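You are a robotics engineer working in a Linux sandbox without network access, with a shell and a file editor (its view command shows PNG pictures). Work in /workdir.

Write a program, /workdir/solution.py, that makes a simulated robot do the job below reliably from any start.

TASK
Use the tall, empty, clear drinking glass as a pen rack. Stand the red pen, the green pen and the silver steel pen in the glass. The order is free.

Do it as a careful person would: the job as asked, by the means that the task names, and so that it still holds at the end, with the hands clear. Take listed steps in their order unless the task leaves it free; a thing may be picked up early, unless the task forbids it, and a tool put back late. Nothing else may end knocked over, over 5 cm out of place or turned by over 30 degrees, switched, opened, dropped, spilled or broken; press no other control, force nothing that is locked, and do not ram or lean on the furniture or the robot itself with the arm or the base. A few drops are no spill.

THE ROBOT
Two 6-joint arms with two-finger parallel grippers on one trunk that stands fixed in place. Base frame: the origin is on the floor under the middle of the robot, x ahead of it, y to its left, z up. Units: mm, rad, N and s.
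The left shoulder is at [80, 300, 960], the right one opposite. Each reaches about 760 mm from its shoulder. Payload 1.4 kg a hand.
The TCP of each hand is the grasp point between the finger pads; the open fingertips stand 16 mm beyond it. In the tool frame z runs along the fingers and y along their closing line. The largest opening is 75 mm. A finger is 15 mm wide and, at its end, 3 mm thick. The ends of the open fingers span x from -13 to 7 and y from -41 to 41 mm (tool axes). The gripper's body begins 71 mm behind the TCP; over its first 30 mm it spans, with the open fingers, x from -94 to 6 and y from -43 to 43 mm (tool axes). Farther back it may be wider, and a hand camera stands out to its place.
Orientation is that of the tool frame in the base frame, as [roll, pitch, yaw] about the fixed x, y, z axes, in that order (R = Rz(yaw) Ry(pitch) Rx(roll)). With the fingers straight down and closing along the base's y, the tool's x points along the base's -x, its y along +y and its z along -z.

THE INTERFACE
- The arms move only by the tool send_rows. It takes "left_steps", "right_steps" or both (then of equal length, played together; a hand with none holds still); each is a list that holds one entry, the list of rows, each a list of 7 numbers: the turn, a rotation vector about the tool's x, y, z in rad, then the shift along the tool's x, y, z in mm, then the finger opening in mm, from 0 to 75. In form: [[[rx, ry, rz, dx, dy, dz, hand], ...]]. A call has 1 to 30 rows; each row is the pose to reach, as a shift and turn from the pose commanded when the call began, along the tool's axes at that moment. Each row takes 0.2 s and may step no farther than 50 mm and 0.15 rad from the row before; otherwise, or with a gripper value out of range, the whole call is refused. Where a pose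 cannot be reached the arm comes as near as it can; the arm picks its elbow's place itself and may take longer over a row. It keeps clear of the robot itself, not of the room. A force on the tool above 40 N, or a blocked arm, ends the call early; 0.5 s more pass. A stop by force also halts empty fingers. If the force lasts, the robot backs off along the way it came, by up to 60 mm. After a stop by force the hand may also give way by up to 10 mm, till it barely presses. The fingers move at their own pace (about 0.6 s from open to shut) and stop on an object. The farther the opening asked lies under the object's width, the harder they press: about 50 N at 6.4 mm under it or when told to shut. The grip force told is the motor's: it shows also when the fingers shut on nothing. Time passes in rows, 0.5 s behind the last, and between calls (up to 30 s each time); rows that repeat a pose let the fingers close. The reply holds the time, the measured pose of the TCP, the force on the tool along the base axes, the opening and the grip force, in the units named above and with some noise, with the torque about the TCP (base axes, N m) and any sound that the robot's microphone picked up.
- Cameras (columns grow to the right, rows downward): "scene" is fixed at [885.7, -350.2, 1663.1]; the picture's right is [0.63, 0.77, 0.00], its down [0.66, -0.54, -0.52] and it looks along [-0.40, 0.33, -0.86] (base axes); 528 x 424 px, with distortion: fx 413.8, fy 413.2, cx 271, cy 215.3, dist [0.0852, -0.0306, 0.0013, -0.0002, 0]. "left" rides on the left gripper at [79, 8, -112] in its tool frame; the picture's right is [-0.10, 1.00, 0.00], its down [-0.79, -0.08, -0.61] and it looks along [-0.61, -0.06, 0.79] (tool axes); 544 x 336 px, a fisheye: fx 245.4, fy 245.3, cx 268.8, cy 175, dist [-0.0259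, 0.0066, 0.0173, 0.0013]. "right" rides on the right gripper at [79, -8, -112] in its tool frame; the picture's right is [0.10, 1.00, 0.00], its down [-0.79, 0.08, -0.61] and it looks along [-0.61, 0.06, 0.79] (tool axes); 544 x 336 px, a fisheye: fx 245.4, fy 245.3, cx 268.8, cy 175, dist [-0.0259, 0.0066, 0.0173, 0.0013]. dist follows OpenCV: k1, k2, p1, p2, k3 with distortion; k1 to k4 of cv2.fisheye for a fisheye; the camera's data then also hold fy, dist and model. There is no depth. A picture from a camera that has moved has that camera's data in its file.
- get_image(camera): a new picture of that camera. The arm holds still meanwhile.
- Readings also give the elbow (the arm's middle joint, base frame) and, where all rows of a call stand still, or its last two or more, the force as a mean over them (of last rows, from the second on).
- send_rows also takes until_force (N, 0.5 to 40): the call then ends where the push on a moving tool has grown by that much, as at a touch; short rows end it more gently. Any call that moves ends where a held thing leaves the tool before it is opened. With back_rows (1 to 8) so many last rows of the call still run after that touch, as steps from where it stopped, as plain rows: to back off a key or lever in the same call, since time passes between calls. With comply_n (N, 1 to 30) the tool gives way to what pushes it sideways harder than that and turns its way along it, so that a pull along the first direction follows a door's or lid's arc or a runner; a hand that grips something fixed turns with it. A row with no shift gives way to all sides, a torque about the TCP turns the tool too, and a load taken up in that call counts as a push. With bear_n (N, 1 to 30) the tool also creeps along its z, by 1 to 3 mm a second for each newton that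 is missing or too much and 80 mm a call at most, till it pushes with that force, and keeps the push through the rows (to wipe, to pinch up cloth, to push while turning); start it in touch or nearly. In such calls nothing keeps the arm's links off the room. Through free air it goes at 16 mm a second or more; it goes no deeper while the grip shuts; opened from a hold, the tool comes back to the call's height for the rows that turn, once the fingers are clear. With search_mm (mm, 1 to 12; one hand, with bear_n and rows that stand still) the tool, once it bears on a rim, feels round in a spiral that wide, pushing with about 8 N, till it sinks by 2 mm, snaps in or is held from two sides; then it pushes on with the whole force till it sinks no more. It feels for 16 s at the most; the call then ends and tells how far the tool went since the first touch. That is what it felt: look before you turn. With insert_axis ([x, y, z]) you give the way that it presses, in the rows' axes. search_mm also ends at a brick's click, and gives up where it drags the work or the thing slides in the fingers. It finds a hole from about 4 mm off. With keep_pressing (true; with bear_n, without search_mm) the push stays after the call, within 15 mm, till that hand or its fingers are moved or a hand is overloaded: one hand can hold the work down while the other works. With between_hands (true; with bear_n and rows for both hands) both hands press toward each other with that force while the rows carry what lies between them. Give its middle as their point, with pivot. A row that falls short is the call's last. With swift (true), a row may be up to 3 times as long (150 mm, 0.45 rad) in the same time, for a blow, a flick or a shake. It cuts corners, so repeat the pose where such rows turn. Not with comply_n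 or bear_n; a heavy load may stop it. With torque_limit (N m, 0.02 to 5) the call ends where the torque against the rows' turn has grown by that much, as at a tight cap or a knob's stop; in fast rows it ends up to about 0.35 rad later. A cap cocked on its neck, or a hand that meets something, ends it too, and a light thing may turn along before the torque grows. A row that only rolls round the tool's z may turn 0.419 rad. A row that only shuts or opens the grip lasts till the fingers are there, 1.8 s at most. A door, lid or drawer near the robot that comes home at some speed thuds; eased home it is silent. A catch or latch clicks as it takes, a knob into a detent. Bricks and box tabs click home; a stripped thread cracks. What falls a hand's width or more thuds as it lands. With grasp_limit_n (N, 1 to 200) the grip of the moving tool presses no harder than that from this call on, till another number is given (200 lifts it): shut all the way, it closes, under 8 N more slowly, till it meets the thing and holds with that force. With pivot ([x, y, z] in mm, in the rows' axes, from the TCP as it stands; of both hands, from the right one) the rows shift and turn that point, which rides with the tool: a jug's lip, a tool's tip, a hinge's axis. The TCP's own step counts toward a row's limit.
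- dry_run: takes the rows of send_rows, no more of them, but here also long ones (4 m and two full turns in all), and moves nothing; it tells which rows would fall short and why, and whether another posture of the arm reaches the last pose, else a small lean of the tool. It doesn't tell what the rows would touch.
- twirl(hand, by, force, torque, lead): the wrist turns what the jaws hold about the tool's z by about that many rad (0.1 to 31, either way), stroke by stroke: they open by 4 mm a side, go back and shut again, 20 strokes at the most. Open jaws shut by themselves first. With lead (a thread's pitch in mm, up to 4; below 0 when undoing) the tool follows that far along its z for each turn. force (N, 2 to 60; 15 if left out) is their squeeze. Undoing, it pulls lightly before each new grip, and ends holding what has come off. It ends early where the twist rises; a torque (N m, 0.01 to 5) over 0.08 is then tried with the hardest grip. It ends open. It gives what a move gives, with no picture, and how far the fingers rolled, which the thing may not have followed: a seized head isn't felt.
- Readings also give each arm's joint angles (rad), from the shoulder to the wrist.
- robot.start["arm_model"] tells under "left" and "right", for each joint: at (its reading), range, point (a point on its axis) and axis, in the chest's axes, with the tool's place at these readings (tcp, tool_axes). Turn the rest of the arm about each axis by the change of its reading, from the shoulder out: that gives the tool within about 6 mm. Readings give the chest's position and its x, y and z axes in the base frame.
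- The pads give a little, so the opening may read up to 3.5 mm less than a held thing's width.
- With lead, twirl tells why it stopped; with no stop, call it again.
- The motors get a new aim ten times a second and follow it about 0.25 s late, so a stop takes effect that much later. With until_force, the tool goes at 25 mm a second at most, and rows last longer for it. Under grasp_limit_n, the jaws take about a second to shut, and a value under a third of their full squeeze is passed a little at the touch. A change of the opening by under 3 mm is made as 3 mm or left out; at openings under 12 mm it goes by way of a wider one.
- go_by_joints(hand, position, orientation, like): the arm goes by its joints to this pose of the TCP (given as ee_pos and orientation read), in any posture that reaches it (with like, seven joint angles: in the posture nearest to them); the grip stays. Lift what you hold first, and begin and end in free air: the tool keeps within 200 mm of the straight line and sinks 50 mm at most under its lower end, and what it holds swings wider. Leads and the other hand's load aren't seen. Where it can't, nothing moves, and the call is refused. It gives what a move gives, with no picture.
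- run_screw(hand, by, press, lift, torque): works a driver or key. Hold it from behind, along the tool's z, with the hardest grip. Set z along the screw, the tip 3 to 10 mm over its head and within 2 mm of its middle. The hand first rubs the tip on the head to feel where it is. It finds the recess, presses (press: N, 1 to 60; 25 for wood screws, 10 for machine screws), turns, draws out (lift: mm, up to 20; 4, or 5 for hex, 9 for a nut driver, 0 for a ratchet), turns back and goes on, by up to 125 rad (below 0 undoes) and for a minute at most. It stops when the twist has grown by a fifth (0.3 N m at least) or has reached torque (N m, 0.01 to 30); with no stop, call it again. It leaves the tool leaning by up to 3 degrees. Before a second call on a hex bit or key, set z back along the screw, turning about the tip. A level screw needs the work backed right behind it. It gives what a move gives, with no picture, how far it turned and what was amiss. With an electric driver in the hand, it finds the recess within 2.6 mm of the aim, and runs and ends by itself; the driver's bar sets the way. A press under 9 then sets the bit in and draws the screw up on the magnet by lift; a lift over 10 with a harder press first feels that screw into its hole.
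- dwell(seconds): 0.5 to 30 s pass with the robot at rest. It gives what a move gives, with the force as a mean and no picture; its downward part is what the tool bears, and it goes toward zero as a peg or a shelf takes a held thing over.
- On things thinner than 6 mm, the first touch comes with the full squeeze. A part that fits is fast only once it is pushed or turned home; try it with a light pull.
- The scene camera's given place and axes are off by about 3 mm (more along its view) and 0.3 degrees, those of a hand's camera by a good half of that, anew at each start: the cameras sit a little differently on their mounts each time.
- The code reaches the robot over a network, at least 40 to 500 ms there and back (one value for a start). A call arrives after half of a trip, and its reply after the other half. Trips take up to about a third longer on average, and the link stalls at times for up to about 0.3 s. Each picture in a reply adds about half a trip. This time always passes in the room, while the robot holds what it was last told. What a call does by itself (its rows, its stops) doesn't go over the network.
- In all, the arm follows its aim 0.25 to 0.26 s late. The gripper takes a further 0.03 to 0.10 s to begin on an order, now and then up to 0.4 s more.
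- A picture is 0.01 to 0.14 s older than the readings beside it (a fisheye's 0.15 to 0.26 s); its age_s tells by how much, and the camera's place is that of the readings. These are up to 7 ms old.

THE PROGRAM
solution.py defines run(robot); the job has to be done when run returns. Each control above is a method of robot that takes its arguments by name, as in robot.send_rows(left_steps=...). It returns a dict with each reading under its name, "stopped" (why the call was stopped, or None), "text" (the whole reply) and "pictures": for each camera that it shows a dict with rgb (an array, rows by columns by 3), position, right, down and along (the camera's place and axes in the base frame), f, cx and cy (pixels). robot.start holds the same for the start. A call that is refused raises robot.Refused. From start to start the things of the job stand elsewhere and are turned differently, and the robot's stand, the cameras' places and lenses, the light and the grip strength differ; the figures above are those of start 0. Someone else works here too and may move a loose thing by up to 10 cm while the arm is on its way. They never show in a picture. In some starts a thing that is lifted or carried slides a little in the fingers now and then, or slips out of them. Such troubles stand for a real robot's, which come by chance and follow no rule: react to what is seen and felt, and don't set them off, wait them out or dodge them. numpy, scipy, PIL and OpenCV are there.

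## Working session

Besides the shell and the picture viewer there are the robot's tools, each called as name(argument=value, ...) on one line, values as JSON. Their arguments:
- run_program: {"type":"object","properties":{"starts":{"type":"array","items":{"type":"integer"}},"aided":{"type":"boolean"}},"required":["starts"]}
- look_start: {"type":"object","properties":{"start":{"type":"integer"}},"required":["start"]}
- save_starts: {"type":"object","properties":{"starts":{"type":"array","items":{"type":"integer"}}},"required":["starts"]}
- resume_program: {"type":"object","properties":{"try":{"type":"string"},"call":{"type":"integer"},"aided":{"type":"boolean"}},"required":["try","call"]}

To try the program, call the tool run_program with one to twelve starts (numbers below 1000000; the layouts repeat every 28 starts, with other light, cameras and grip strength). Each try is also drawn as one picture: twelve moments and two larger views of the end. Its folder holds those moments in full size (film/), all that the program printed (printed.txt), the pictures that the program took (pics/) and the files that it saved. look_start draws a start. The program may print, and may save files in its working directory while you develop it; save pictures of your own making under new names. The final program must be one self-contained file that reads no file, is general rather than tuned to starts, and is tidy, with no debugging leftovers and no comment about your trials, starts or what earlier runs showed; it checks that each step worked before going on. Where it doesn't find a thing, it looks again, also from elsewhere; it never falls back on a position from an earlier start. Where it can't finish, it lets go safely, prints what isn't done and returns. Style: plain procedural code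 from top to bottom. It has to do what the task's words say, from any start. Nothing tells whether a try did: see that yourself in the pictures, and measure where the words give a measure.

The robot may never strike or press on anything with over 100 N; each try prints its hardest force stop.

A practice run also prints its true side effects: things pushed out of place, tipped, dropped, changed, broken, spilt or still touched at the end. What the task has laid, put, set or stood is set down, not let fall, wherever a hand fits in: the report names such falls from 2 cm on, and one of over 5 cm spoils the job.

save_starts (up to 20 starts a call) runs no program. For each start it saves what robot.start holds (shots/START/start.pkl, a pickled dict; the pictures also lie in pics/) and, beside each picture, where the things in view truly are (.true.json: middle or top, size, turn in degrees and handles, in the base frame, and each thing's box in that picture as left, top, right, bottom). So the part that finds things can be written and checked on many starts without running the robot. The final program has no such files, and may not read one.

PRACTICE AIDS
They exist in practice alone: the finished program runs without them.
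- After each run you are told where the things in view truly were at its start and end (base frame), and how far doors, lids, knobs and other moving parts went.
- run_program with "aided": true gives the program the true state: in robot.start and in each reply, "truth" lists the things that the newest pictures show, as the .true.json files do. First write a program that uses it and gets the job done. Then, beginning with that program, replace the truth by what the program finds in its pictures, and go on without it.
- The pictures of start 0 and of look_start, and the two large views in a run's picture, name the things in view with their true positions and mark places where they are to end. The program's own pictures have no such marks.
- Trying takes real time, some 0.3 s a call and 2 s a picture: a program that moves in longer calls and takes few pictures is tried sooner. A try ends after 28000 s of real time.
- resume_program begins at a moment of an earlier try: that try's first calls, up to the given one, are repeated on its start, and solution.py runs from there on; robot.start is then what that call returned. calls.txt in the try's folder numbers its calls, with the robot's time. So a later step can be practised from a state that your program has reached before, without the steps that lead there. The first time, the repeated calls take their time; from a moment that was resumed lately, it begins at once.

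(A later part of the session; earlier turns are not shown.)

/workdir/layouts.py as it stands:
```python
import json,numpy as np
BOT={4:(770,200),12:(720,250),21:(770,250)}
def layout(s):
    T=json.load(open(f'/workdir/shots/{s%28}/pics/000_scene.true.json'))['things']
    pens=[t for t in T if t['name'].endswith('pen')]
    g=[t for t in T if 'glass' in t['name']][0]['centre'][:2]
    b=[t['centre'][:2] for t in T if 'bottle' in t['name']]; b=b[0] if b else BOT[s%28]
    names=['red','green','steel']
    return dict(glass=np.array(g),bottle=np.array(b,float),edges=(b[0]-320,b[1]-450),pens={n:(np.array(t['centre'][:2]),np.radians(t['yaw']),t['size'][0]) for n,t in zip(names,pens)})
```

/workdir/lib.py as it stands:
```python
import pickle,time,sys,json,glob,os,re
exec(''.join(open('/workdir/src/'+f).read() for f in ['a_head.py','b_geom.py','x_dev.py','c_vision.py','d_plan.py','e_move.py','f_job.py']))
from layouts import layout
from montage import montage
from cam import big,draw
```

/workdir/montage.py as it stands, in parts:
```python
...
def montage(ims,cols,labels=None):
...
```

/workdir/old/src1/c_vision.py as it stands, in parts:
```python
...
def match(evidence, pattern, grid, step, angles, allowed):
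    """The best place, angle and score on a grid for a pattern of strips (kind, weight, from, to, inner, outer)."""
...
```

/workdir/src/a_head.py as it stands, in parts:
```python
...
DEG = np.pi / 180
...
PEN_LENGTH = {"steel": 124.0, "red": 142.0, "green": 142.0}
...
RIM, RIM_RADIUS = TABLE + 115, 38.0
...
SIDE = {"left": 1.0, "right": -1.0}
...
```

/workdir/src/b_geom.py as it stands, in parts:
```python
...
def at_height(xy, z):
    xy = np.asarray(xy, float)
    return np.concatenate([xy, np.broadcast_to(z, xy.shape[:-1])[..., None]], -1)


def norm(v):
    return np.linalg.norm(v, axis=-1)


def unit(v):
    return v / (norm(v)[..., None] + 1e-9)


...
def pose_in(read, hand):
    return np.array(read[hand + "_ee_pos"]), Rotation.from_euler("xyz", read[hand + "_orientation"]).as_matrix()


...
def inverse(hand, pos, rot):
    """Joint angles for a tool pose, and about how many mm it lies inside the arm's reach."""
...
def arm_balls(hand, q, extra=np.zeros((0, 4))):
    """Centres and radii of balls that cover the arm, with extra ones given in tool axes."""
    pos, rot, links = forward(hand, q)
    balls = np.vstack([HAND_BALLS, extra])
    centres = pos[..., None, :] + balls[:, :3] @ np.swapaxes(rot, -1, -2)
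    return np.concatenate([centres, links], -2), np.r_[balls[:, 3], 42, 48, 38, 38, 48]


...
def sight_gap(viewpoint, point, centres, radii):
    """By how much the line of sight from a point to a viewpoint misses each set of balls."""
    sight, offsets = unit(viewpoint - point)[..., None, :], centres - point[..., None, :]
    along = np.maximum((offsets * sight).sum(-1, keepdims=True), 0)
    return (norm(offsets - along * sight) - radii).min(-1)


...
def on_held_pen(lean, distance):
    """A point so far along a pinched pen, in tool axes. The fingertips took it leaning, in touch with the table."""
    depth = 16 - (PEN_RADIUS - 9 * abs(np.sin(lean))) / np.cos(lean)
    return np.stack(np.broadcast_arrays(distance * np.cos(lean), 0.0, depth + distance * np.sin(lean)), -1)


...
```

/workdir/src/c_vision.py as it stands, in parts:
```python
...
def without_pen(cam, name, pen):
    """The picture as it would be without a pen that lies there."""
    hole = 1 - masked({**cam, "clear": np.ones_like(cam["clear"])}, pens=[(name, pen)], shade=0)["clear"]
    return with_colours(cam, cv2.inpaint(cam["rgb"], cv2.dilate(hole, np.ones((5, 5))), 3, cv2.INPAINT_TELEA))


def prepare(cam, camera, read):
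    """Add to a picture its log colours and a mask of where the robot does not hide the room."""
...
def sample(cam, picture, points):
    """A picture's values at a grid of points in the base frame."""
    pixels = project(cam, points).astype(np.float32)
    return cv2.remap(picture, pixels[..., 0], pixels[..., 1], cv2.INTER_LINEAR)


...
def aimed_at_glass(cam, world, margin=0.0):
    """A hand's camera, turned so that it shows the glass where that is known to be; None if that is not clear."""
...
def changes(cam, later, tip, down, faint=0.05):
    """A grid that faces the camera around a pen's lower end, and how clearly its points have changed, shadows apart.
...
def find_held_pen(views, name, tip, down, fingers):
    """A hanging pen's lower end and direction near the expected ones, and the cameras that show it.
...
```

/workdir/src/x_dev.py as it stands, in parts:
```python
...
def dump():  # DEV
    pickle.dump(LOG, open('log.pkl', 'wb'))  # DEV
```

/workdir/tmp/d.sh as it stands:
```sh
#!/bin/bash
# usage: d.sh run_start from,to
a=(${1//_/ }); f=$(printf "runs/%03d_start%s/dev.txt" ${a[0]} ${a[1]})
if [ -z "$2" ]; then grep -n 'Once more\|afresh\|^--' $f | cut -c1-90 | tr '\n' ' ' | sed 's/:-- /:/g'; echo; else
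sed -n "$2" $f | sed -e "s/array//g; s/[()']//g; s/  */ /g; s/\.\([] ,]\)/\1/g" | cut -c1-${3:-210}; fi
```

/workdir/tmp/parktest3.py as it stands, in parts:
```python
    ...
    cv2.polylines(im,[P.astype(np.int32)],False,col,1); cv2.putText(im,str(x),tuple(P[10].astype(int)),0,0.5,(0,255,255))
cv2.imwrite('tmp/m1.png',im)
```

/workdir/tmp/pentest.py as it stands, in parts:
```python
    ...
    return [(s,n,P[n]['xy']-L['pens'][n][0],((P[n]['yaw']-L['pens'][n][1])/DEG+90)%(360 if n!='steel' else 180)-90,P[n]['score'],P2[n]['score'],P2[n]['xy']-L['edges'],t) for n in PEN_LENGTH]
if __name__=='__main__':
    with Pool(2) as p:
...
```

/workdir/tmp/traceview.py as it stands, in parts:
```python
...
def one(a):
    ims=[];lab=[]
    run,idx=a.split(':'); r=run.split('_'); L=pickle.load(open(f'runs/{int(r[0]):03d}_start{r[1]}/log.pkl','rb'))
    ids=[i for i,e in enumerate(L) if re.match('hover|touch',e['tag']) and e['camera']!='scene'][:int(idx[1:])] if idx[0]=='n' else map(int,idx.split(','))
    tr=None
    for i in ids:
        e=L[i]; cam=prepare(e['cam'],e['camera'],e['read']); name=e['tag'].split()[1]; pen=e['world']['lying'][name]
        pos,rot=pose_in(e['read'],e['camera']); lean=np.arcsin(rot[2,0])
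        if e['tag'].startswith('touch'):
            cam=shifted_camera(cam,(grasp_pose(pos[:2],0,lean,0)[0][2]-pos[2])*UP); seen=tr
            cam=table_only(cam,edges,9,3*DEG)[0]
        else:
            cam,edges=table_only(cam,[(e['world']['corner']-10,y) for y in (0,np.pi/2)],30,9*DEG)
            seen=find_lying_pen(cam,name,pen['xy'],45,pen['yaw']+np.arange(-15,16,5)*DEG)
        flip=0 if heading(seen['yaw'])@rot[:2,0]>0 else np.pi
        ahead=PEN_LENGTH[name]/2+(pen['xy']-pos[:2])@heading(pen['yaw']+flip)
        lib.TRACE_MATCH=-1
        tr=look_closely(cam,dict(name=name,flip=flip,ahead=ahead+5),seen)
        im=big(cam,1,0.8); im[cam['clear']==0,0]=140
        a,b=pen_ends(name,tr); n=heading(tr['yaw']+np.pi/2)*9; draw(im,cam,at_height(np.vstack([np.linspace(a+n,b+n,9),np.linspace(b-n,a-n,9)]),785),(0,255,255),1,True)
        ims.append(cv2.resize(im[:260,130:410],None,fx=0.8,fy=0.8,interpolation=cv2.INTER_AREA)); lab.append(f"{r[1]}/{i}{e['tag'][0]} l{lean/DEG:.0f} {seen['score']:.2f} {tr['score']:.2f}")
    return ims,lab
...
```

View /workdir/runs/020_start200/film.png

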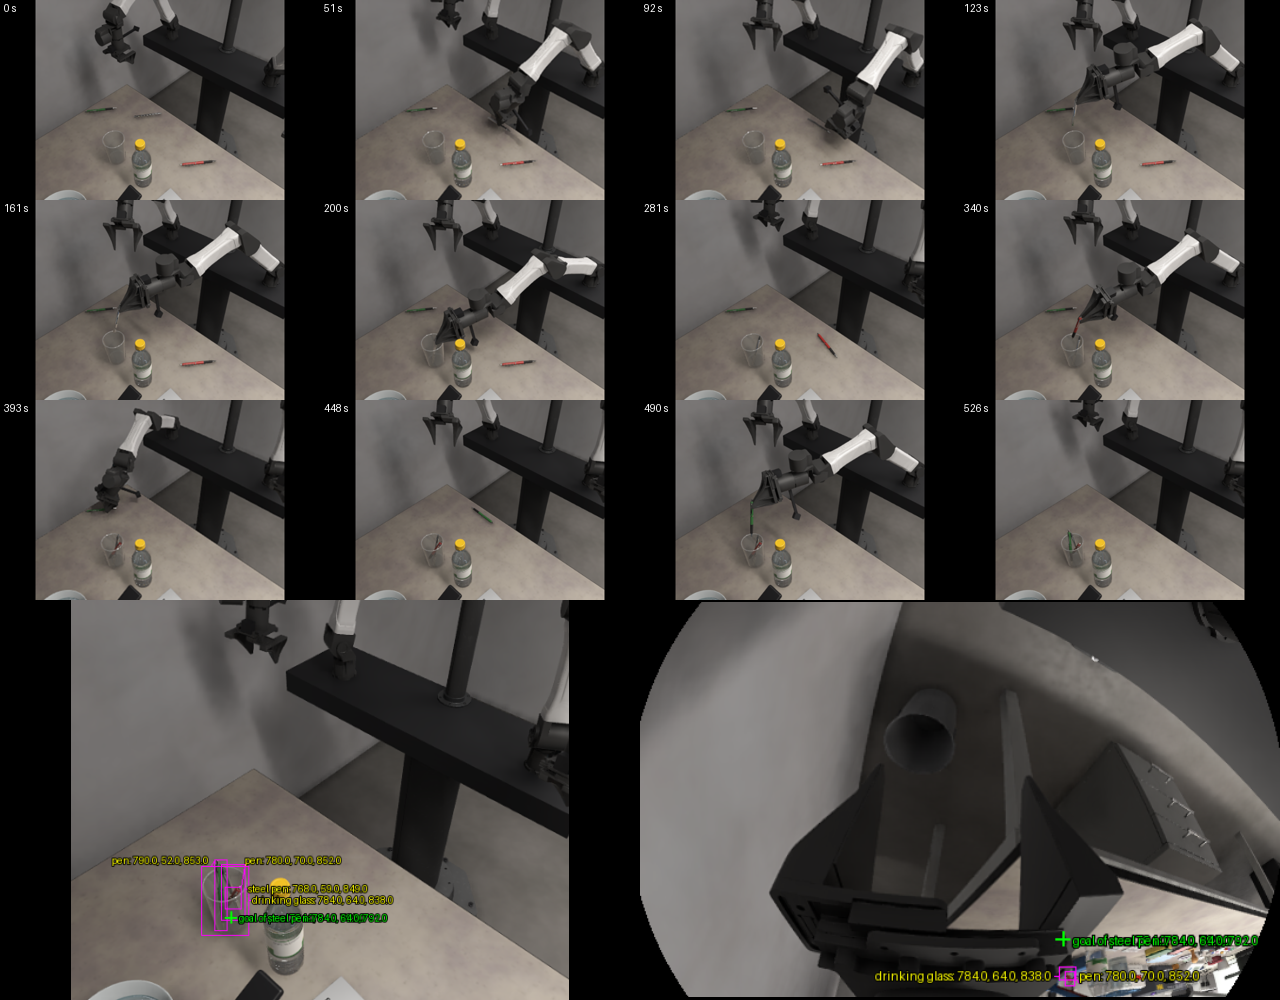

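```bash
cd /workdir && tmp/d.sh 20_200; grep -n "pic\|^   \(held\|lean\|height\|centre\|glass\)\|fetch\|afresh\|Once\|^--" runs/020_start200/dev.txt | sed -e "s/array//g; s/[()']//g; s/  */ /g; s/pen, \[[-0-9, ]*\], [-0-9]*, [-0-9]* //g" | cut -c1-150 | sed -n 14,100p
```

```text
3:survey 11:hover steel 21:touch steel 38:shut steel 45:lay steel 62:survey 70:watch 77:hover steel 87:touch steel 102:shut steel 108:lifted 111:above steel 144:bottom steel 159:Once more: the steel pen is held up in the glass 163:lifted 166:above steel 199:Once more: the steel pen does not come to the middle of the glass 203:lifted 206:above steel 231:bottom steel 247:release steel 252:confirm steel 259:survey 267:hover red 277:touch red 294:shut red 301:lay red 318:survey 326:watch 333:hover red 343:touch red 360:shut red 367:lifted 370:above red 389:bottom red 405:release red 410:confirm red 417:survey 425:hover green 435:touch green 449:shut green 456:lay green 473:survey 481:watch 488:hover green 498:touch green 513:shut green 520:lifted 523:above green 542:bottom green 559:release green 565:confirm green 572:survey 
69: {name: steel, hand: left, flip: 3.14, skew: 0.0, lean: 0.35, roll: 0.0, ahead: 103.0, fetch: False, cost: 37.03}
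70:-- watch
73: pic 4 right drink, [773, 58, 838], -38, 0 steel, [491, 129, 785], 92, 0
74: pic 5 scene drink, [773, 58, 838], -38, 0 steel, [491, 129, 785], 92, 0
75: glass 0.79 [0. 0.] 0.79
77:-- hover steel
80: pic 6 left drink, [773, 58, 838], -38, 0 steel, [491, 129, 785], 92, 0
87:-- touch steel
97: pic 7 left drink, [773, 58, 838], -38, 0 steel, [491, 129, 785], 92, 0
102:-- shut steel
108:-- lifted
109: pic 8 scene drink, [773, 58, 838], -38, 0 steel, [484, 128, 823], 91, 6
110: glass 0.78 [0. 0.] 0.78
111:-- above steel
116: pic 9 scene drink, [773, 58, 838], -38, 0 steel, [752, 64, 1024], 166, 107
117: glass 0.88 [0. 0.] 0.88
118: pic 10 right drink, [773, 58, 838], -38, 0 steel, [752, 64, 1024], 166, 107
119: held [0.53 0.51] [-1.5 6. -7.5] [ 2.58 -1.4 0.66]
120: lean 1.02
121: centre [-0.01 -5.45 37.84] 2.89
123: pic 11 scene drink, [773, 58, 838], -38, 0 steel, [751, 64, 990], 166, 107
124: glass 0.83 [0. 0.] 0.83
125: pic 12 right drink, [773, 58, 838], -38, 0 steel, [751, 64, 990], 166, 107
126: held [0.67 0.65] [ -6. 21. -12.] [ 1.96 -3.83 0.88]
127: lean 0.41
128: centre [-15.65 -19.21 13.8 ] 6.88
130: pic 13 scene drink, [773, 58, 838], -38, 0 steel, [769, 79, 973], 174, 103
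131: glass 0.82 [0. 0.] 0.82
132: pic 14 right drink, [773, 58, 838], -38, 0 steel, [769, 79, 973], 174, 103
133: held [0.64 0.69] [ 3. -15. 7.5] [-3.65 2.57 -1.18]
134: lean -0.59
135: centre [ 9.05 10.05 -10.07] 2.5
138: pic 15 scene drink, [773, 58, 838], -38, 0 steel, [761, 70, 974], 175, 102
139: glass 0.84 [0. 0.] 0.84
140: pic 16 right drink, [773, 58, 838], -38, 0 steel, [761, 70, 974], 175, 102
141: held [0.62 0.58] [ 0. 6. -13.5] [ 4.55 -1.02 0.78]
142: lean 1.42
143: centre [-5.93 -6.3 5.2 ] 1.34
144:-- bottom steel
158: height 23.19 14.21
159:Once more: the steel pen is held up in the glass
163:-- lifted
164: pic 17 scene drink, [773, 58, 838], -38, 0 steel, [756, 77, 1014], 176, 101
165: glass 0.89 [0. 0.] 0.89
166:-- above steel
170: pic 18 scene drink, [773, 58, 838], -38, 0 steel, [753, 65, 1026], 164, 107
171: glass 0.88 [0. 0.] 0.88
172: pic 19 right drink, [773, 58, 838], -38, 0 steel, [753, 65, 1026], 164, 107
173: held [0.6 0.42] [ 3. -3. -16.5] [ 2.23 -0.59 0.55]
174: lean 2.2
175: centre [ 5.68 2.36 50.88] 2.8
177: pic 20 scene drink, [773, 58, 838], -38, 0 steel, [745, 61, 981], 163, 107
178: glass 0.85 [0. 0.] 0.85
179: pic 21 right drink, [773, 58, 838], -38, 0 steel, [745, 61, 981], 163, 107
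180: held [0.61 0.72] [-9. 19.5 -7.5] [ 0.02 -2.66 0.26]
181: lean -0.66
182: centre [-17.9 -16.35 10.02] 4.69
185: pic 22 scene drink, [773, 58, 838], -38, 0 steel, [765, 71, 976], 172, 104
186: glass 0.85 [0. 0.] 0.85
187: pic 23 right drink, [773, 58, 838], -38, 0 steel, [765, 71, 976], 172, 104
188: held [0.58 0.67] [-1.5 10.5 3. ] [ 1.91 -1.77 0.59]
189: lean 0.34
190: centre [ -2.74 -10.54 0.84] 3.57
192: pic 24 scene drink, [773, 58, 838], -38, 0 steel, [769, 83, 976], 172, 104
193: glass 0.82 [0. 0.] 0.82
194: pic 25 right drink, [773, 58, 838], -38, 0 steel, [769, 83, 976], 172, 104
195: held [0.6 0.74] [-4.5 10.5 -7.5] [-1.75 -3.22 -0.08]
196: lean -1.94
197: centre [-8.49 -7.41 7.04] 5.75
199:Once more: the steel pen does not come to the middle of the glass
203:-- lifted
204: pic 26 scene drink, [773, 58, 838], -38, 0 steel, [762, 93, 1016], -170, 102
205: glass 0.83 [0. 0.] 0.83
206:-- above steel
210: pic 27 scene drink, [773, 58, 838], -38, 0 steel, [752, 64, 1022], 165, 106
211: glass 0.88 [0. 0.] 0.88
212: pic 28 right drink, [773, 58, 838], -38, 0 steel, [752, 64, 1022], 165, 106
213: held [0.66 0.44] [ 0. 4.5 -7.5] [ 2.5 -1.47 0.66]
214: lean 1.46
215: centre [ 1.31 -4.28 37.7 ] 3.02
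217: pic 29 scene drink, [773, 58, 838], -38, 0 steel, [749, 64, 992], 165, 107
218: glass 0.84 [0. 0.] 0.84
219: pic 30 right drink, [773, 58, 838], -38, 0 steel, [749, 64, 992], 165, 107
220: held [0.65 0.62] [ -6. 19.5 -13.5] [-0.05 -3.66 0.36]
221: lean -0.22
222: centre [-15.44 -17.37 18.77] 6.03
225: pic 31 scene drink, [773, 58, 838], -38, 0 steel, [767, 78, 983], 179, 104
```

```bash
cd /workdir && export OMP_NUM_THREADS=1 && cat > tmp/tiperr.py <<'E'
import sys; sys.path.insert(0,'.')
from lib import *
R=[]
for d in sorted(sum([glob.glob(f'runs/{int(r):03d}_*') for r in sys.argv[1].split(',')],[])):
    if not os.path.exists(d+'/log.pkl'): continue
    L=pickle.load(open(d+'/log.pkl','rb')); pics=[]; prev=''
    for l in open(d+'/dev.txt'):
        l=l.strip()
        if prev.startswith('-- above'): way=np.array(re.findall(r'-?\d+\.?\d*',l)[:2],float); name=prev.split()[2]; n=0
        prev=l
        m=re.match(r'pic (\d+)',l)
        if m: pics.append(L[int(m.group(1))])
        elif l.startswith('held'): held=l; 
        elif l.startswith('centre'):
            v=np.array(re.findall(r'-?\d+\.?\d*',l)[:3],float); e=pics[-1]; w=e['world']
            G=[t for t in e['truth'] if 'drinking' in t['name']]
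            T=[t for t in e['truth'] if t['name'].endswith('pen') and t['centre'][2]>900]
            if not T or not G: continue
            t=max(T,key=lambda t:t['centre'][2]); y,ti=t['yaw']*DEG,t['tilt']*DEG
            ax=np.array([np.cos(ti)*np.cos(y),np.cos(ti)*np.sin(y),0]); 
            c=np.array(t['centre']); cands=[c+PEN_LENGTH[name]/2*np.array([s*ax[0],s*ax[1],-abs(np.sin(ti))]) for s in (1,-1)]
            seen=v+at_height(np.array(G[0]['centre'][:2])+5*way,RIM+25)
            hand=[h for h in SIDE if e['held'][h]][0]; g=e['held'][hand]; pos,rot=pose_in(e['read'],hand); dn=rot@unit(on_held_pen(g['lean'],100)-on_held_pen(g['lean'],0))
            tip=max(cands,key=lambda p:(p-c)@dn)
            a=unit((tip-w['viewpoints'][0])[:2]); b=unit((tip-e['cam']['position'])[:2]); n+=1
            sc=[float(x) for x in re.findall(r'-?\d+\.?\d*',held.split(']')[0])]
            R.append((d[5:],name,n,np.degrees(np.arccos(a@b)),seen-tip,norm(tip-e['cam']['position']),sc))
            pics=[]
pickle.dump(R,open('tmp/tiperr.pkl','wb'))
for name in ('steel','other'):
  for lo,hi in ((0,20),(20,35),(35,60),(60,120),(120,145),(145,160),(160,181)):
    Q=[r for r in R if lo<=r[3]<hi and (r[1]=='steel')==(name=='steel') and r[2]>1 and len(r[6])==2]
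    if Q: print(name,lo,hi,len(Q),'h',np.percentile([norm(r[4][:2]) for r in Q],[50,90,100]).round(),'z',np.percentile([r[4][2] for r in Q],[0,10,50,90,100]).round())
for r in sorted([r for r in R if r[2]>1],key=lambda r:-norm(r[4][:2]))[:25]: print(r[0],r[1],r[2],round(r[3]),r[4].round(),round(r[5]),r[6])
E
python3 tmp/tiperr.py 19,20,18,17
```

```text
steel 20 35 9 h [3. 7. 7.] z [-6. -6. -0. 20. 21.]
steel 35 60 17 h [ 7. 18. 22.] z [-8. -1.  9. 32. 37.]
steel 60 120 38 h [23. 39. 47.] z [-9. -2. 15. 28. 42.]
steel 120 145 10 h [ 5. 24. 27.] z [-1. -1. 12. 27. 27.]
steel 145 160 11 h [19. 30. 37.] z [-3.  1.  6. 11. 12.]
steel 160 181 11 h [ 4. 16. 18.] z [-7. -6. -2.  1.  2.]
other 0 20 3 h [2. 2. 2.] z [-2. -1.  3.  6.  7.]
other 20 35 21 h [ 6. 11. 14.] z [-2. -2.  1. 10. 17.]
other 35 60 11 h [ 4. 12. 13.] z [-1. -1.  4.  9. 10.]
other 60 120 25 h [ 5. 17. 26.] z [-3. -2.  1.  6. 13.]
other 120 145 14 h [ 8. 49. 68.] z [-2.  1.  3.  8. 14.]
other 145 160 23 h [ 3.  8. 12.] z [-4. -3.  3. 13. 16.]
other 160 181 9 h [ 4. 12. 31.] z [-3. -2.  3.  8. 11.]
017_start186 red 3 130 [-66.  15.  14.] 396 [0.67, -0.07]
017_start186 red 2 130 [-60.  14.   8.] 382 [0.73, -0.05]
018_start104 steel 3 93 [-38. -28.  29.] 402 [0.29, 0.74]
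018_start104 steel 3 93 [-32. -25.  25.] 406 [0.39, 0.68]
018_start104 steel 4 93 [-32. -24.  28.] 410 [0.03, 0.78]
018_start104 steel 2 95 [-28. -29.  22.] 395 [0.56, 0.88]
018_start104 steel 2 94 [-27. -26.  24.] 404 [0.45, 0.62]
020_start200 steel 4 160 [-24. -29.  11.] 493 [0.6, 0.74]
018_start48 steel 3 93 [-25. -24.  32.] 410 [0.4, 0.67]
018_start104 steel 4 95 [-18. -28.  15.] 415 [-0.01, 0.49]
018_start176 red 2 169 [31. -0. 11.] 397 [0.85, 0.83]
018_start104 steel 4 94 [-16. -26.  21.] 412 [0.39, 0.62]
020_start200 steel 3 159 [-19. -23.  10.] 487 [0.67, 0.62]
018_start48 steel 4 91 [-20. -22.  21.] 420 [0.39, 0.75]
018_start48 steel 3 92 [-17. -22.  25.] 414 [0.46, 0.76]
018_start161 steel 3 132 [25. 10. 12.] 496 [0.51, 0.66]
018_start48 steel 2 96 [-12. -23.  28.] 396 [0.43, 0.68]
018_start104 steel 2 98 [-17. -20.  13.] 402 [0.38, 0.51]
017_start172 red 2 107 [ 22. -13.   8.] 465 [0.75, 0.7]
018_start48 steel 3 93 [-20. -15.  28.] 414 [0.11, 0.68]
018_start104 steel 2 95 [-15. -20.  15.] 388 [0.44, 0.69]
020_start200 steel 2 159 [-16. -19.   3.] 465 [0.67, 0.65]
018_start104 steel 3 92 [-20. -14.  19.] 406 [-0.03, 0.68]
020_start200 steel 3 158 [-14. -20.   5.] 484 [0.58, 0.67]
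018_start104 steel 3 97 [-18. -16.  28.] 393 [0.4, 0.5]
```

```bash
cd /workdir && export OMP_NUM_THREADS=1 && cat > tmp/heldview.py <<'E'
import sys; sys.path.insert(0,'.')
from lib import *
import lib; lib.note=lambda *a:None
r=sys.argv[1].split('_'); L=pickle.load(open(f'runs/{int(r[0]):03d}_start{r[1]}/log.pkl','rb'))
ims=[];lab=[]
for i in map(int,sys.argv[2].split(',')):
    e=L[i]; hand=[h for h in SIDE if e['held'][h]][0]; g=e['held'][hand]; name=g['name']
    b=[x for x in L[:i] if x['tag']=='watch' and x['camera']==e['camera']][-1]
    cam=prepare(b['cam'],b['camera'],b['read']); later=prepare(e['cam'],e['camera'],e['read'])
    if e['camera']!='scene': cam=aimed_at_glass(cam,b['world'])
    pos,rot=pose_in(e['read'],hand); tip=pos+rot@on_held_pen(g['lean'],g['ahead']); dn=rot@unit(on_held_pen(g['lean'],100)-on_held_pen(g['lean'],0))
    grid,ch=changes(cam,later,tip,dn)
    im=cv2.cvtColor(sample(cam,later['rgb'],grid),cv2.COLOR_RGB2BGR); c=cv2.cvtColor((ch*255).astype(np.uint8),cv2.COLOR_GRAY2BGR)
    im=np.hstack([cv2.resize(np.transpose(x,(1,0,2)),None,fx=2.2,fy=2.2,interpolation=cv2.INTER_CUBIC) for x in (im,c)])
    ims.append(im); lab.append(f"{i} {e['camera']}")
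cv2.imwrite('tmp/m1.png',montage(ims,2,lab))
E
python3 tmp/heldview.py 20_200 11,12,24,25,15,16
```

```text
(no output)
```

View /workdir/tmp/m1.png

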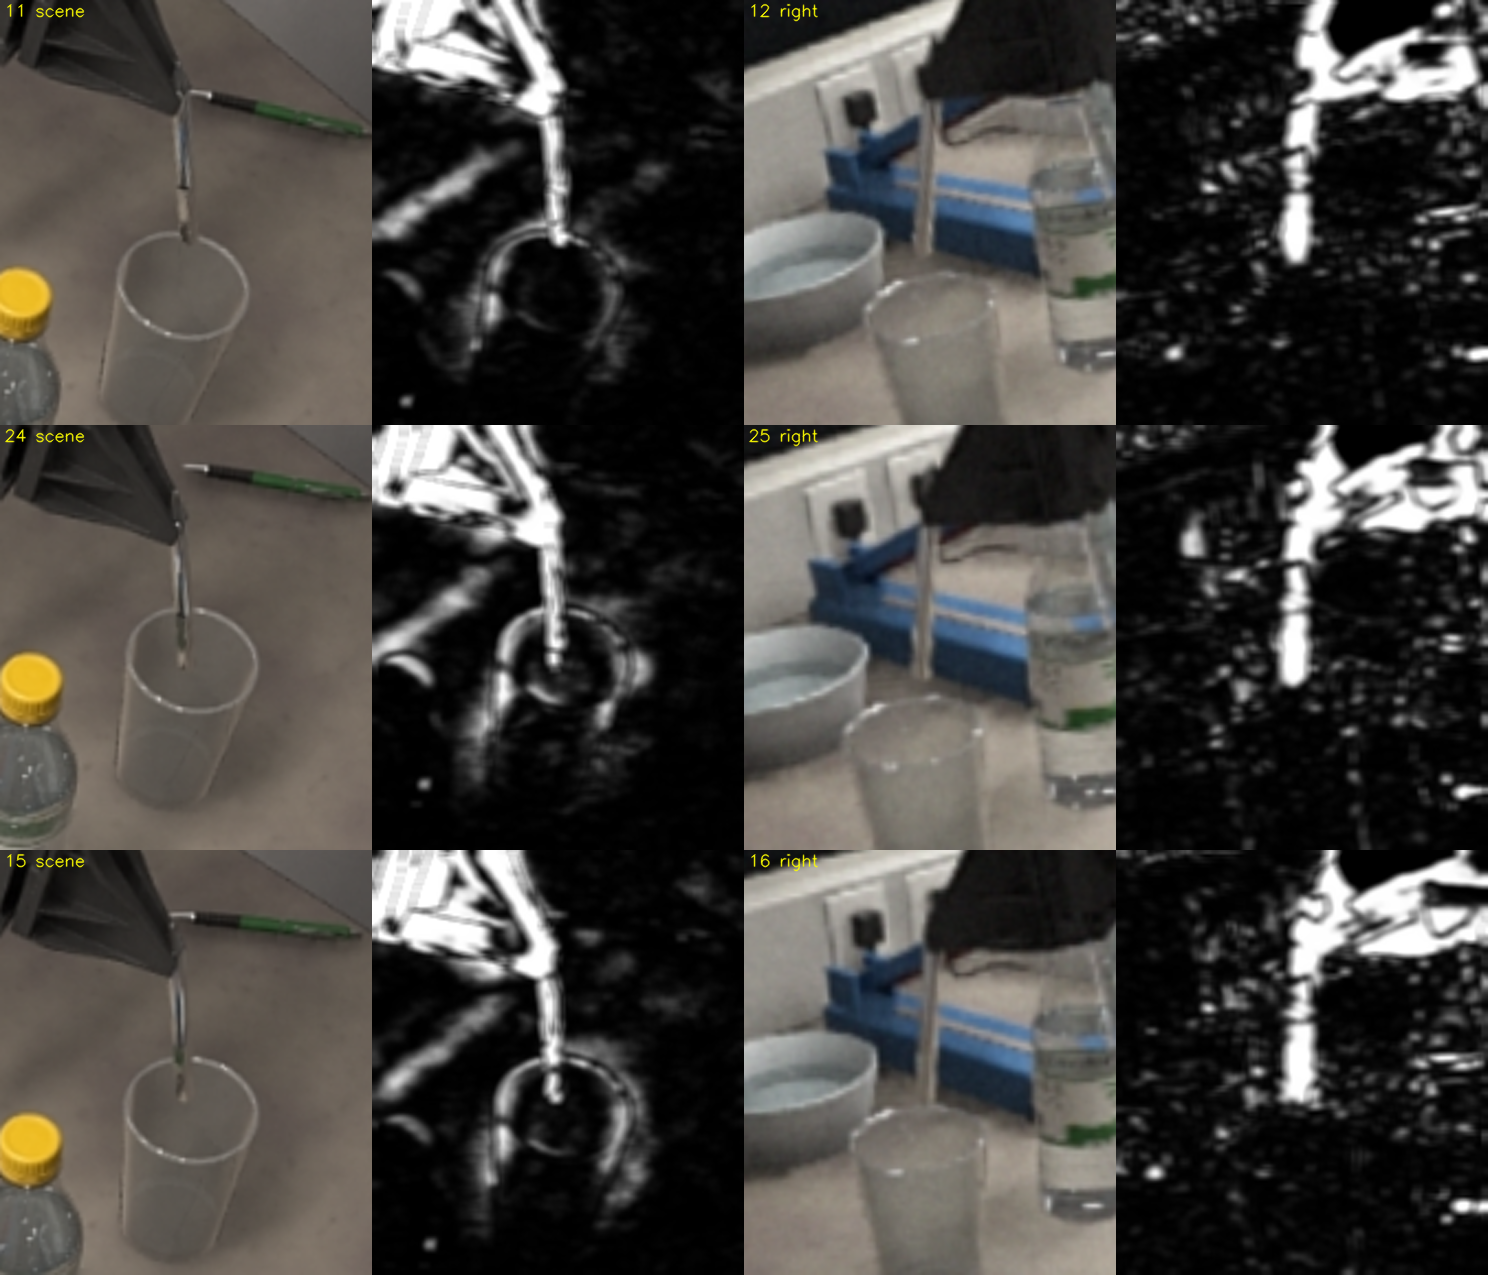

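```bash
cd /workdir && export OMP_NUM_THREADS=1 && cat > tmp/heldset.py <<'E'
# build a data set of held-pen sightings with truth
import sys; sys.path.insert(0,'.')
from lib import *
import lib; lib.note=lambda *a:None
from multiprocessing import Pool
def one(d):
    R=[]
    if not os.path.exists(d+'/log.pkl'): return R
    L=pickle.load(open(d+'/log.pkl','rb')); cache={}
    for i,e in enumerate(L):
        if not e['tag'].startswith('above') or e['camera']=='scene' or L[i-1]['camera']!='scene' or L[i-1]['tag']!=e['tag']: continue
        hand=[h for h in SIDE if e['held'][h]][0]; g=e['held'][hand]; name=g['name']
        views=[]
        for x in (L[i-1],e):
            k=[k for k in range(i) if L[k]['tag']=='watch' and L[k]['camera']==x['camera']][-1]; b=L[k]
            if k not in cache:
                cam=prepare(b['cam'],b['camera'],b['read'])
                cache[k]=aimed_at_glass(cam,L[k+1]['world']) if x['camera']!='scene' else without_pen(cam,name,b['world']['lying'][name])
            views.append((cache[k],prepare(x['cam'],x['camera'],x['read'])))
        if views[1][0] is None: continue
        pos,rot=pose_in(e['read'],hand); tip=pos+rot@on_held_pen(g['lean'],g['ahead']); dn=rot@unit(on_held_pen(g['lean'],100)-on_held_pen(g['lean'],0))
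        G=[t for t in e['truth'] if 'drinking' in t['name']]; T=[t for t in e['truth'] if t['name'].endswith('pen') and t['centre'][2]>900]
        if not T or not G: continue
        t=max(T,key=lambda t:t['centre'][2]); y,ti=t['yaw']*DEG,t['tilt']*DEG; c=np.array(t['centre'])
        tdn=max([np.array([s*np.cos(ti)*np.cos(y),s*np.cos(ti)*np.sin(y),-abs(np.sin(ti))]) for s in (1,-1)],key=lambda v:v@dn)
        true=c+PEN_LENGTH[name]/2*tdn+at_height(e['world']['glass']-G[0]['centre'][:2],0)
        if sight_gap(views[0][0]['position'],tip-35*dn,*arm_balls(hand,inverse(hand,pos,rot)[0]))<11: continue
        V=[]
        for cam,later in views:
            grid,ch=changes(cam,later,tip,dn); V.append(({k:v for k,v in cam.items() if k not in('rgb','colours','clear')},grid.astype(np.float32),ch.astype(np.float32)))
        R.append(dict(d=d[5:],i=i,name=name,tip=tip,dn=dn,fingers=rot[:,2],true=true,tdn=tdn,V=V,first=L[i-2]['tag']!=e['tag']))
    return R
D=sorted(sum([glob.glob(f'runs/{int(r):03d}_*') for r in sys.argv[1].split(',')],[]))
with Pool(2) as p: R=sum(p.map(one,D),[])
pickle.dump(R,open('tmp/heldset.pkl','wb')); print(len(R))
E
time python3 tmp/heldset.py 14,17,18,19,20; ls -la tmp/heldset.pkl; df -h . | tail -1
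```

```text
404
-rw-r--r-- 1 agent agent 422101815 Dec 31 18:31 tmp/heldset.pkl
/dev/vda        252G  8.0G   74G  10% /
real	2m3.397s
user	3m50.164s
sys	0m11.498s
```

```bash
cd /workdir && export OMP_NUM_THREADS=1 && cat > tmp/heldeval.py <<'E'
import sys; sys.path.insert(0,'.')
from lib import *
import lib; lib.note=lambda *a:None
from multiprocessing import Pool
R=pickle.load(open('tmp/heldset.pkl','rb'))
lib.changes=lambda cam,later,tip,down,faint=0.05: later
def one(k):
    r=R[k]
    tip,dn,cams=lib.find_held_pen([(c,(g.astype(float),ch)) for c,g,ch in r['V']],r['name'],r['tip'],r['dn'],r['fingers'])
    return tip-r['true'],len(cams),np.degrees(np.arccos(np.clip(dn@r['tdn'],-1,1)))
def report(label,show=0):
    with Pool(2) as p: E=p.map(one,range(len(R)))
    ang=np.array([np.degrees(np.arccos(unit((r['true']-r['V'][0][0]['position'])[:2])@unit((r['true']-r['V'][1][0]['position'])[:2]))) for r in R])
    err=np.array([e[0] for e in E]); n=np.array([e[1] for e in E]); steel=np.array([r['name']=='steel' for r in R]); h=norm(err[:,:2])
    print(label,'unseen',(n<2).sum(),'h>12:',((h>12)&(n==2)).sum(),'h>20:',((h>20)&(n==2)).sum(),'dir',np.percentile([e[2] for e in E],[50,90]))
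    for nm,m in (('steel',steel),('other',~steel)):
        for lab,mm in (('collinear',abs(ang-90)>55),('cross',abs(ang-90)<=55)):
            q=m&mm&(n==2); print('  ',nm,lab,q.sum(),'h',np.percentile(h[q],[50,90,98,100]).round(1),'z',np.percentile(err[q,2],[0,10,50,90,100]).round())
    for k in np.argsort(-h*(n==2))[:show]: print(k,R[k]['d'],R[k]['i'],R[k]['name'],round(ang[k]),err[k].round(),(R[k]['true']-R[k]['tip']).round())
    return err,n
if __name__=='__main__':
    report('now',24)
E
time python3 tmp/heldeval.py
```

```text
now unseen 5 h>12: 42 h>20: 17 dir [3.55 9.98]
   steel collinear 59 h [ 4.2  8.1 15.2 17. ] z [-9. -6. -3.  8. 32.]
   steel cross 95 h [ 4.2 12.3 19.9 26.8] z [-8. -4.  0.  7. 46.]
   other collinear 118 h [ 4.5 10.2 13.4 31.9] z [-6. -3.  2.  9. 17.]
   other cross 127 h [ 5.4 19.2 26.8 31.9] z [-17.  -3.   2.  10.  22.]
220 018_start176 33 red 169 [32. -2. 10.] [-29.  -4.   7.]
103 017_start161 69 green 135 [  8. -31. -17.] [-17.  19.  25.]
219 018_start176 31 red 169 [31. -0.  9.] [-30.  -3.   7.]
320 020_start116 43 green 93 [28. -5.  7.] [-25. -15.   9.]
135 017_start172 28 red 107 [ 22. -16.   8.] [-27.  13.   7.]
371 020_start205 14 steel 108 [25.  8. -3.] [20. -2. -8.]
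322 020_start116 49 green 95 [27. -1.  7.] [-21. -15.   9.]
262 019_start21 46 green 94 [23. 10.  2.] [-33. -17.  23.]
321 020_start116 47 green 92 [24. -2.  8.] [-20. -12.   9.]
185 018_start161 14 steel 134 [24. -3. -5.] [-30.  13.  25.]
263 019_start21 51 green 94 [21.  8.  5.] [-33. -15.  25.]
134 017_start172 26 red 107 [ 20. -10.  10.] [-26.  13.   7.]
264 019_start21 55 green 93 [20.  8.  4.] [-29. -14.  25.]
366 020_start204 26 red 139 [ 19. -10.   7.] [-19.  13.   8.]
211 018_start168 32 red 129 [20. -3. 10.] [ 8. 12. 10.]
212 018_start168 34 red 126 [19. -6.  6.] [16. 13.  9.]
70 014_start161 69 red 142 [19.  6. -0.] [-29.  -3.  27.]
186 018_start161 16 steel 133 [19. -4. -2.] [-27.  13.  23.]
101 017_start161 65 green 134 [ 15. -11.  -0.] [-20.  10.  27.]
102 017_start161 67 green 136 [ 10. -15.  -1.] [-16.  16.  25.]
335 020_start200 21 steel 159 [-11. -13.   7.] [-4.  1. 13.]
136 017_start172 43 green 104 [14.  9.  6.] [-17. -10.  10.]
42 014_start158 16 steel 38 [14. -8. -2.] [ -5.  -2. -11.]
172 018_start104 16 steel 91 [ 7. 15.  3.] [ -7. -14. -22.]
real	1m9.916s
user	2m11.057s
sys	0m6.362s
```

```bash
cd /workdir && rm tmp/heldset.pkl; cat build.sh; ./build.sh final >/dev/null; awk 'length>120{print FILENAME": "FNR": "length}' src/[a-f]_*.py | wc -l; grep -nE '.{121,}' src/[a-f]_*.py | grep -v '# DEV'; python3 -m pyflakes solution.py 2>&1 | head; python3 - <<'E'
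import re,collections
s=open('/workdir/solution.py').read()
c=collections.Counter(re.findall(r'[A-Za-z_]\w*',s))
print([k for k,v in c.items() if v==1 and (k.isupper() or f'def {k}' in s)])
E
```

```text
#!/bin/bash
cd /workdir
cat src/a_head.py src/b_geom.py src/x_dev.py src/c_vision.py <(printf '\n\n') src/d_plan.py <(printf '\n\n') src/e_move.py src/f_job.py > solution.py
if [ "$1" = final ]; then python - <<'PY'
import re
s=''.join(l for l in open('solution.py') if '# DEV' not in l)
open('solution.py','w').write(re.sub(r'\n{4,}','\n\n\n',s).replace('\n\n# ------','\n\n\n# ------').replace('\n\n\n\n','\n\n\n'))
PY
fi
python -m py_compile solution.py && wc solution.py
12
src/b_geom.py:115:        posts.append((world["glass"], RIM_RADIUS + 5, RIM + 30) if world["standing"] else (world["glass"], RIM_RADIUS + 2, RIM))
src/c_vision.py:157:        (xy, strength), turned = max(((find_edge(cam, centre, y, (reach, 260), 1.5), y) for y in yaws), key=lambda e: e[0][1])
src/c_vision.py:206:    """The glass's place within reach of xy, from the bright ring of its rim and its outline, and how well that matched."""
src/c_vision.py:220:    return peak(0.3 * ring[allowed][likely] + [0.4, 0.1, 0.1, 0.1] @ outline_scores(cam, at_height(places, TABLE)), places)
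src/d_plan.py:34:        cost += 25 * (failure["hand"] == hand) * (norm(spot - failure["spot"]) < 20) * (abs(lean - failure["lean"]) < 0.2)
src/d_plan.py:39:    """Where a pen along `down` stands on the glass's floor if it passes the rim off centre, on the side that it leans to."""
src/d_plan.py:52:    swerve, bearing, slant = combinations(np.arange(-30, 31, 10) * DEG, np.arange(0, 360, 30) * DEG, np.array([7, 13, 19]) * DEG)
src/d_plan.py:95:    x, y, yaw = combinations(world["corner"][0] + np.arange(35, 170, 22), np.arange(-300, 380, 25), np.arange(0, 180, 15) * DEG)
src/d_plan.py:145:    grasp = {"name": name, "hand": "left" if side > 0 else "right", "flip": flip, "skew": 0.0, "lean": lean, "roll": roll,
src/f_job.py:219:    return [(cam, check_glass(rig, world) if camera == "scene" else look(rig, camera)) for camera, cam in before.items()]
src/f_job.py:361:             "doubts": {name: [] for name in PEN_LENGTH}, "sightings": {}, "viewpoints": [robot.start["pictures"]["scene"]["position"]]}
python3.13: No module named pyflakes
['find', 'INPAINT_TELEA', 'INTER_LINEAR', 'BORDER_REPLICATE', 'foot', 'BORDER_CONSTANT', 'level', 'MORPH_GRADIENT', 'pinch', 'lead', 'come', 'run']
```

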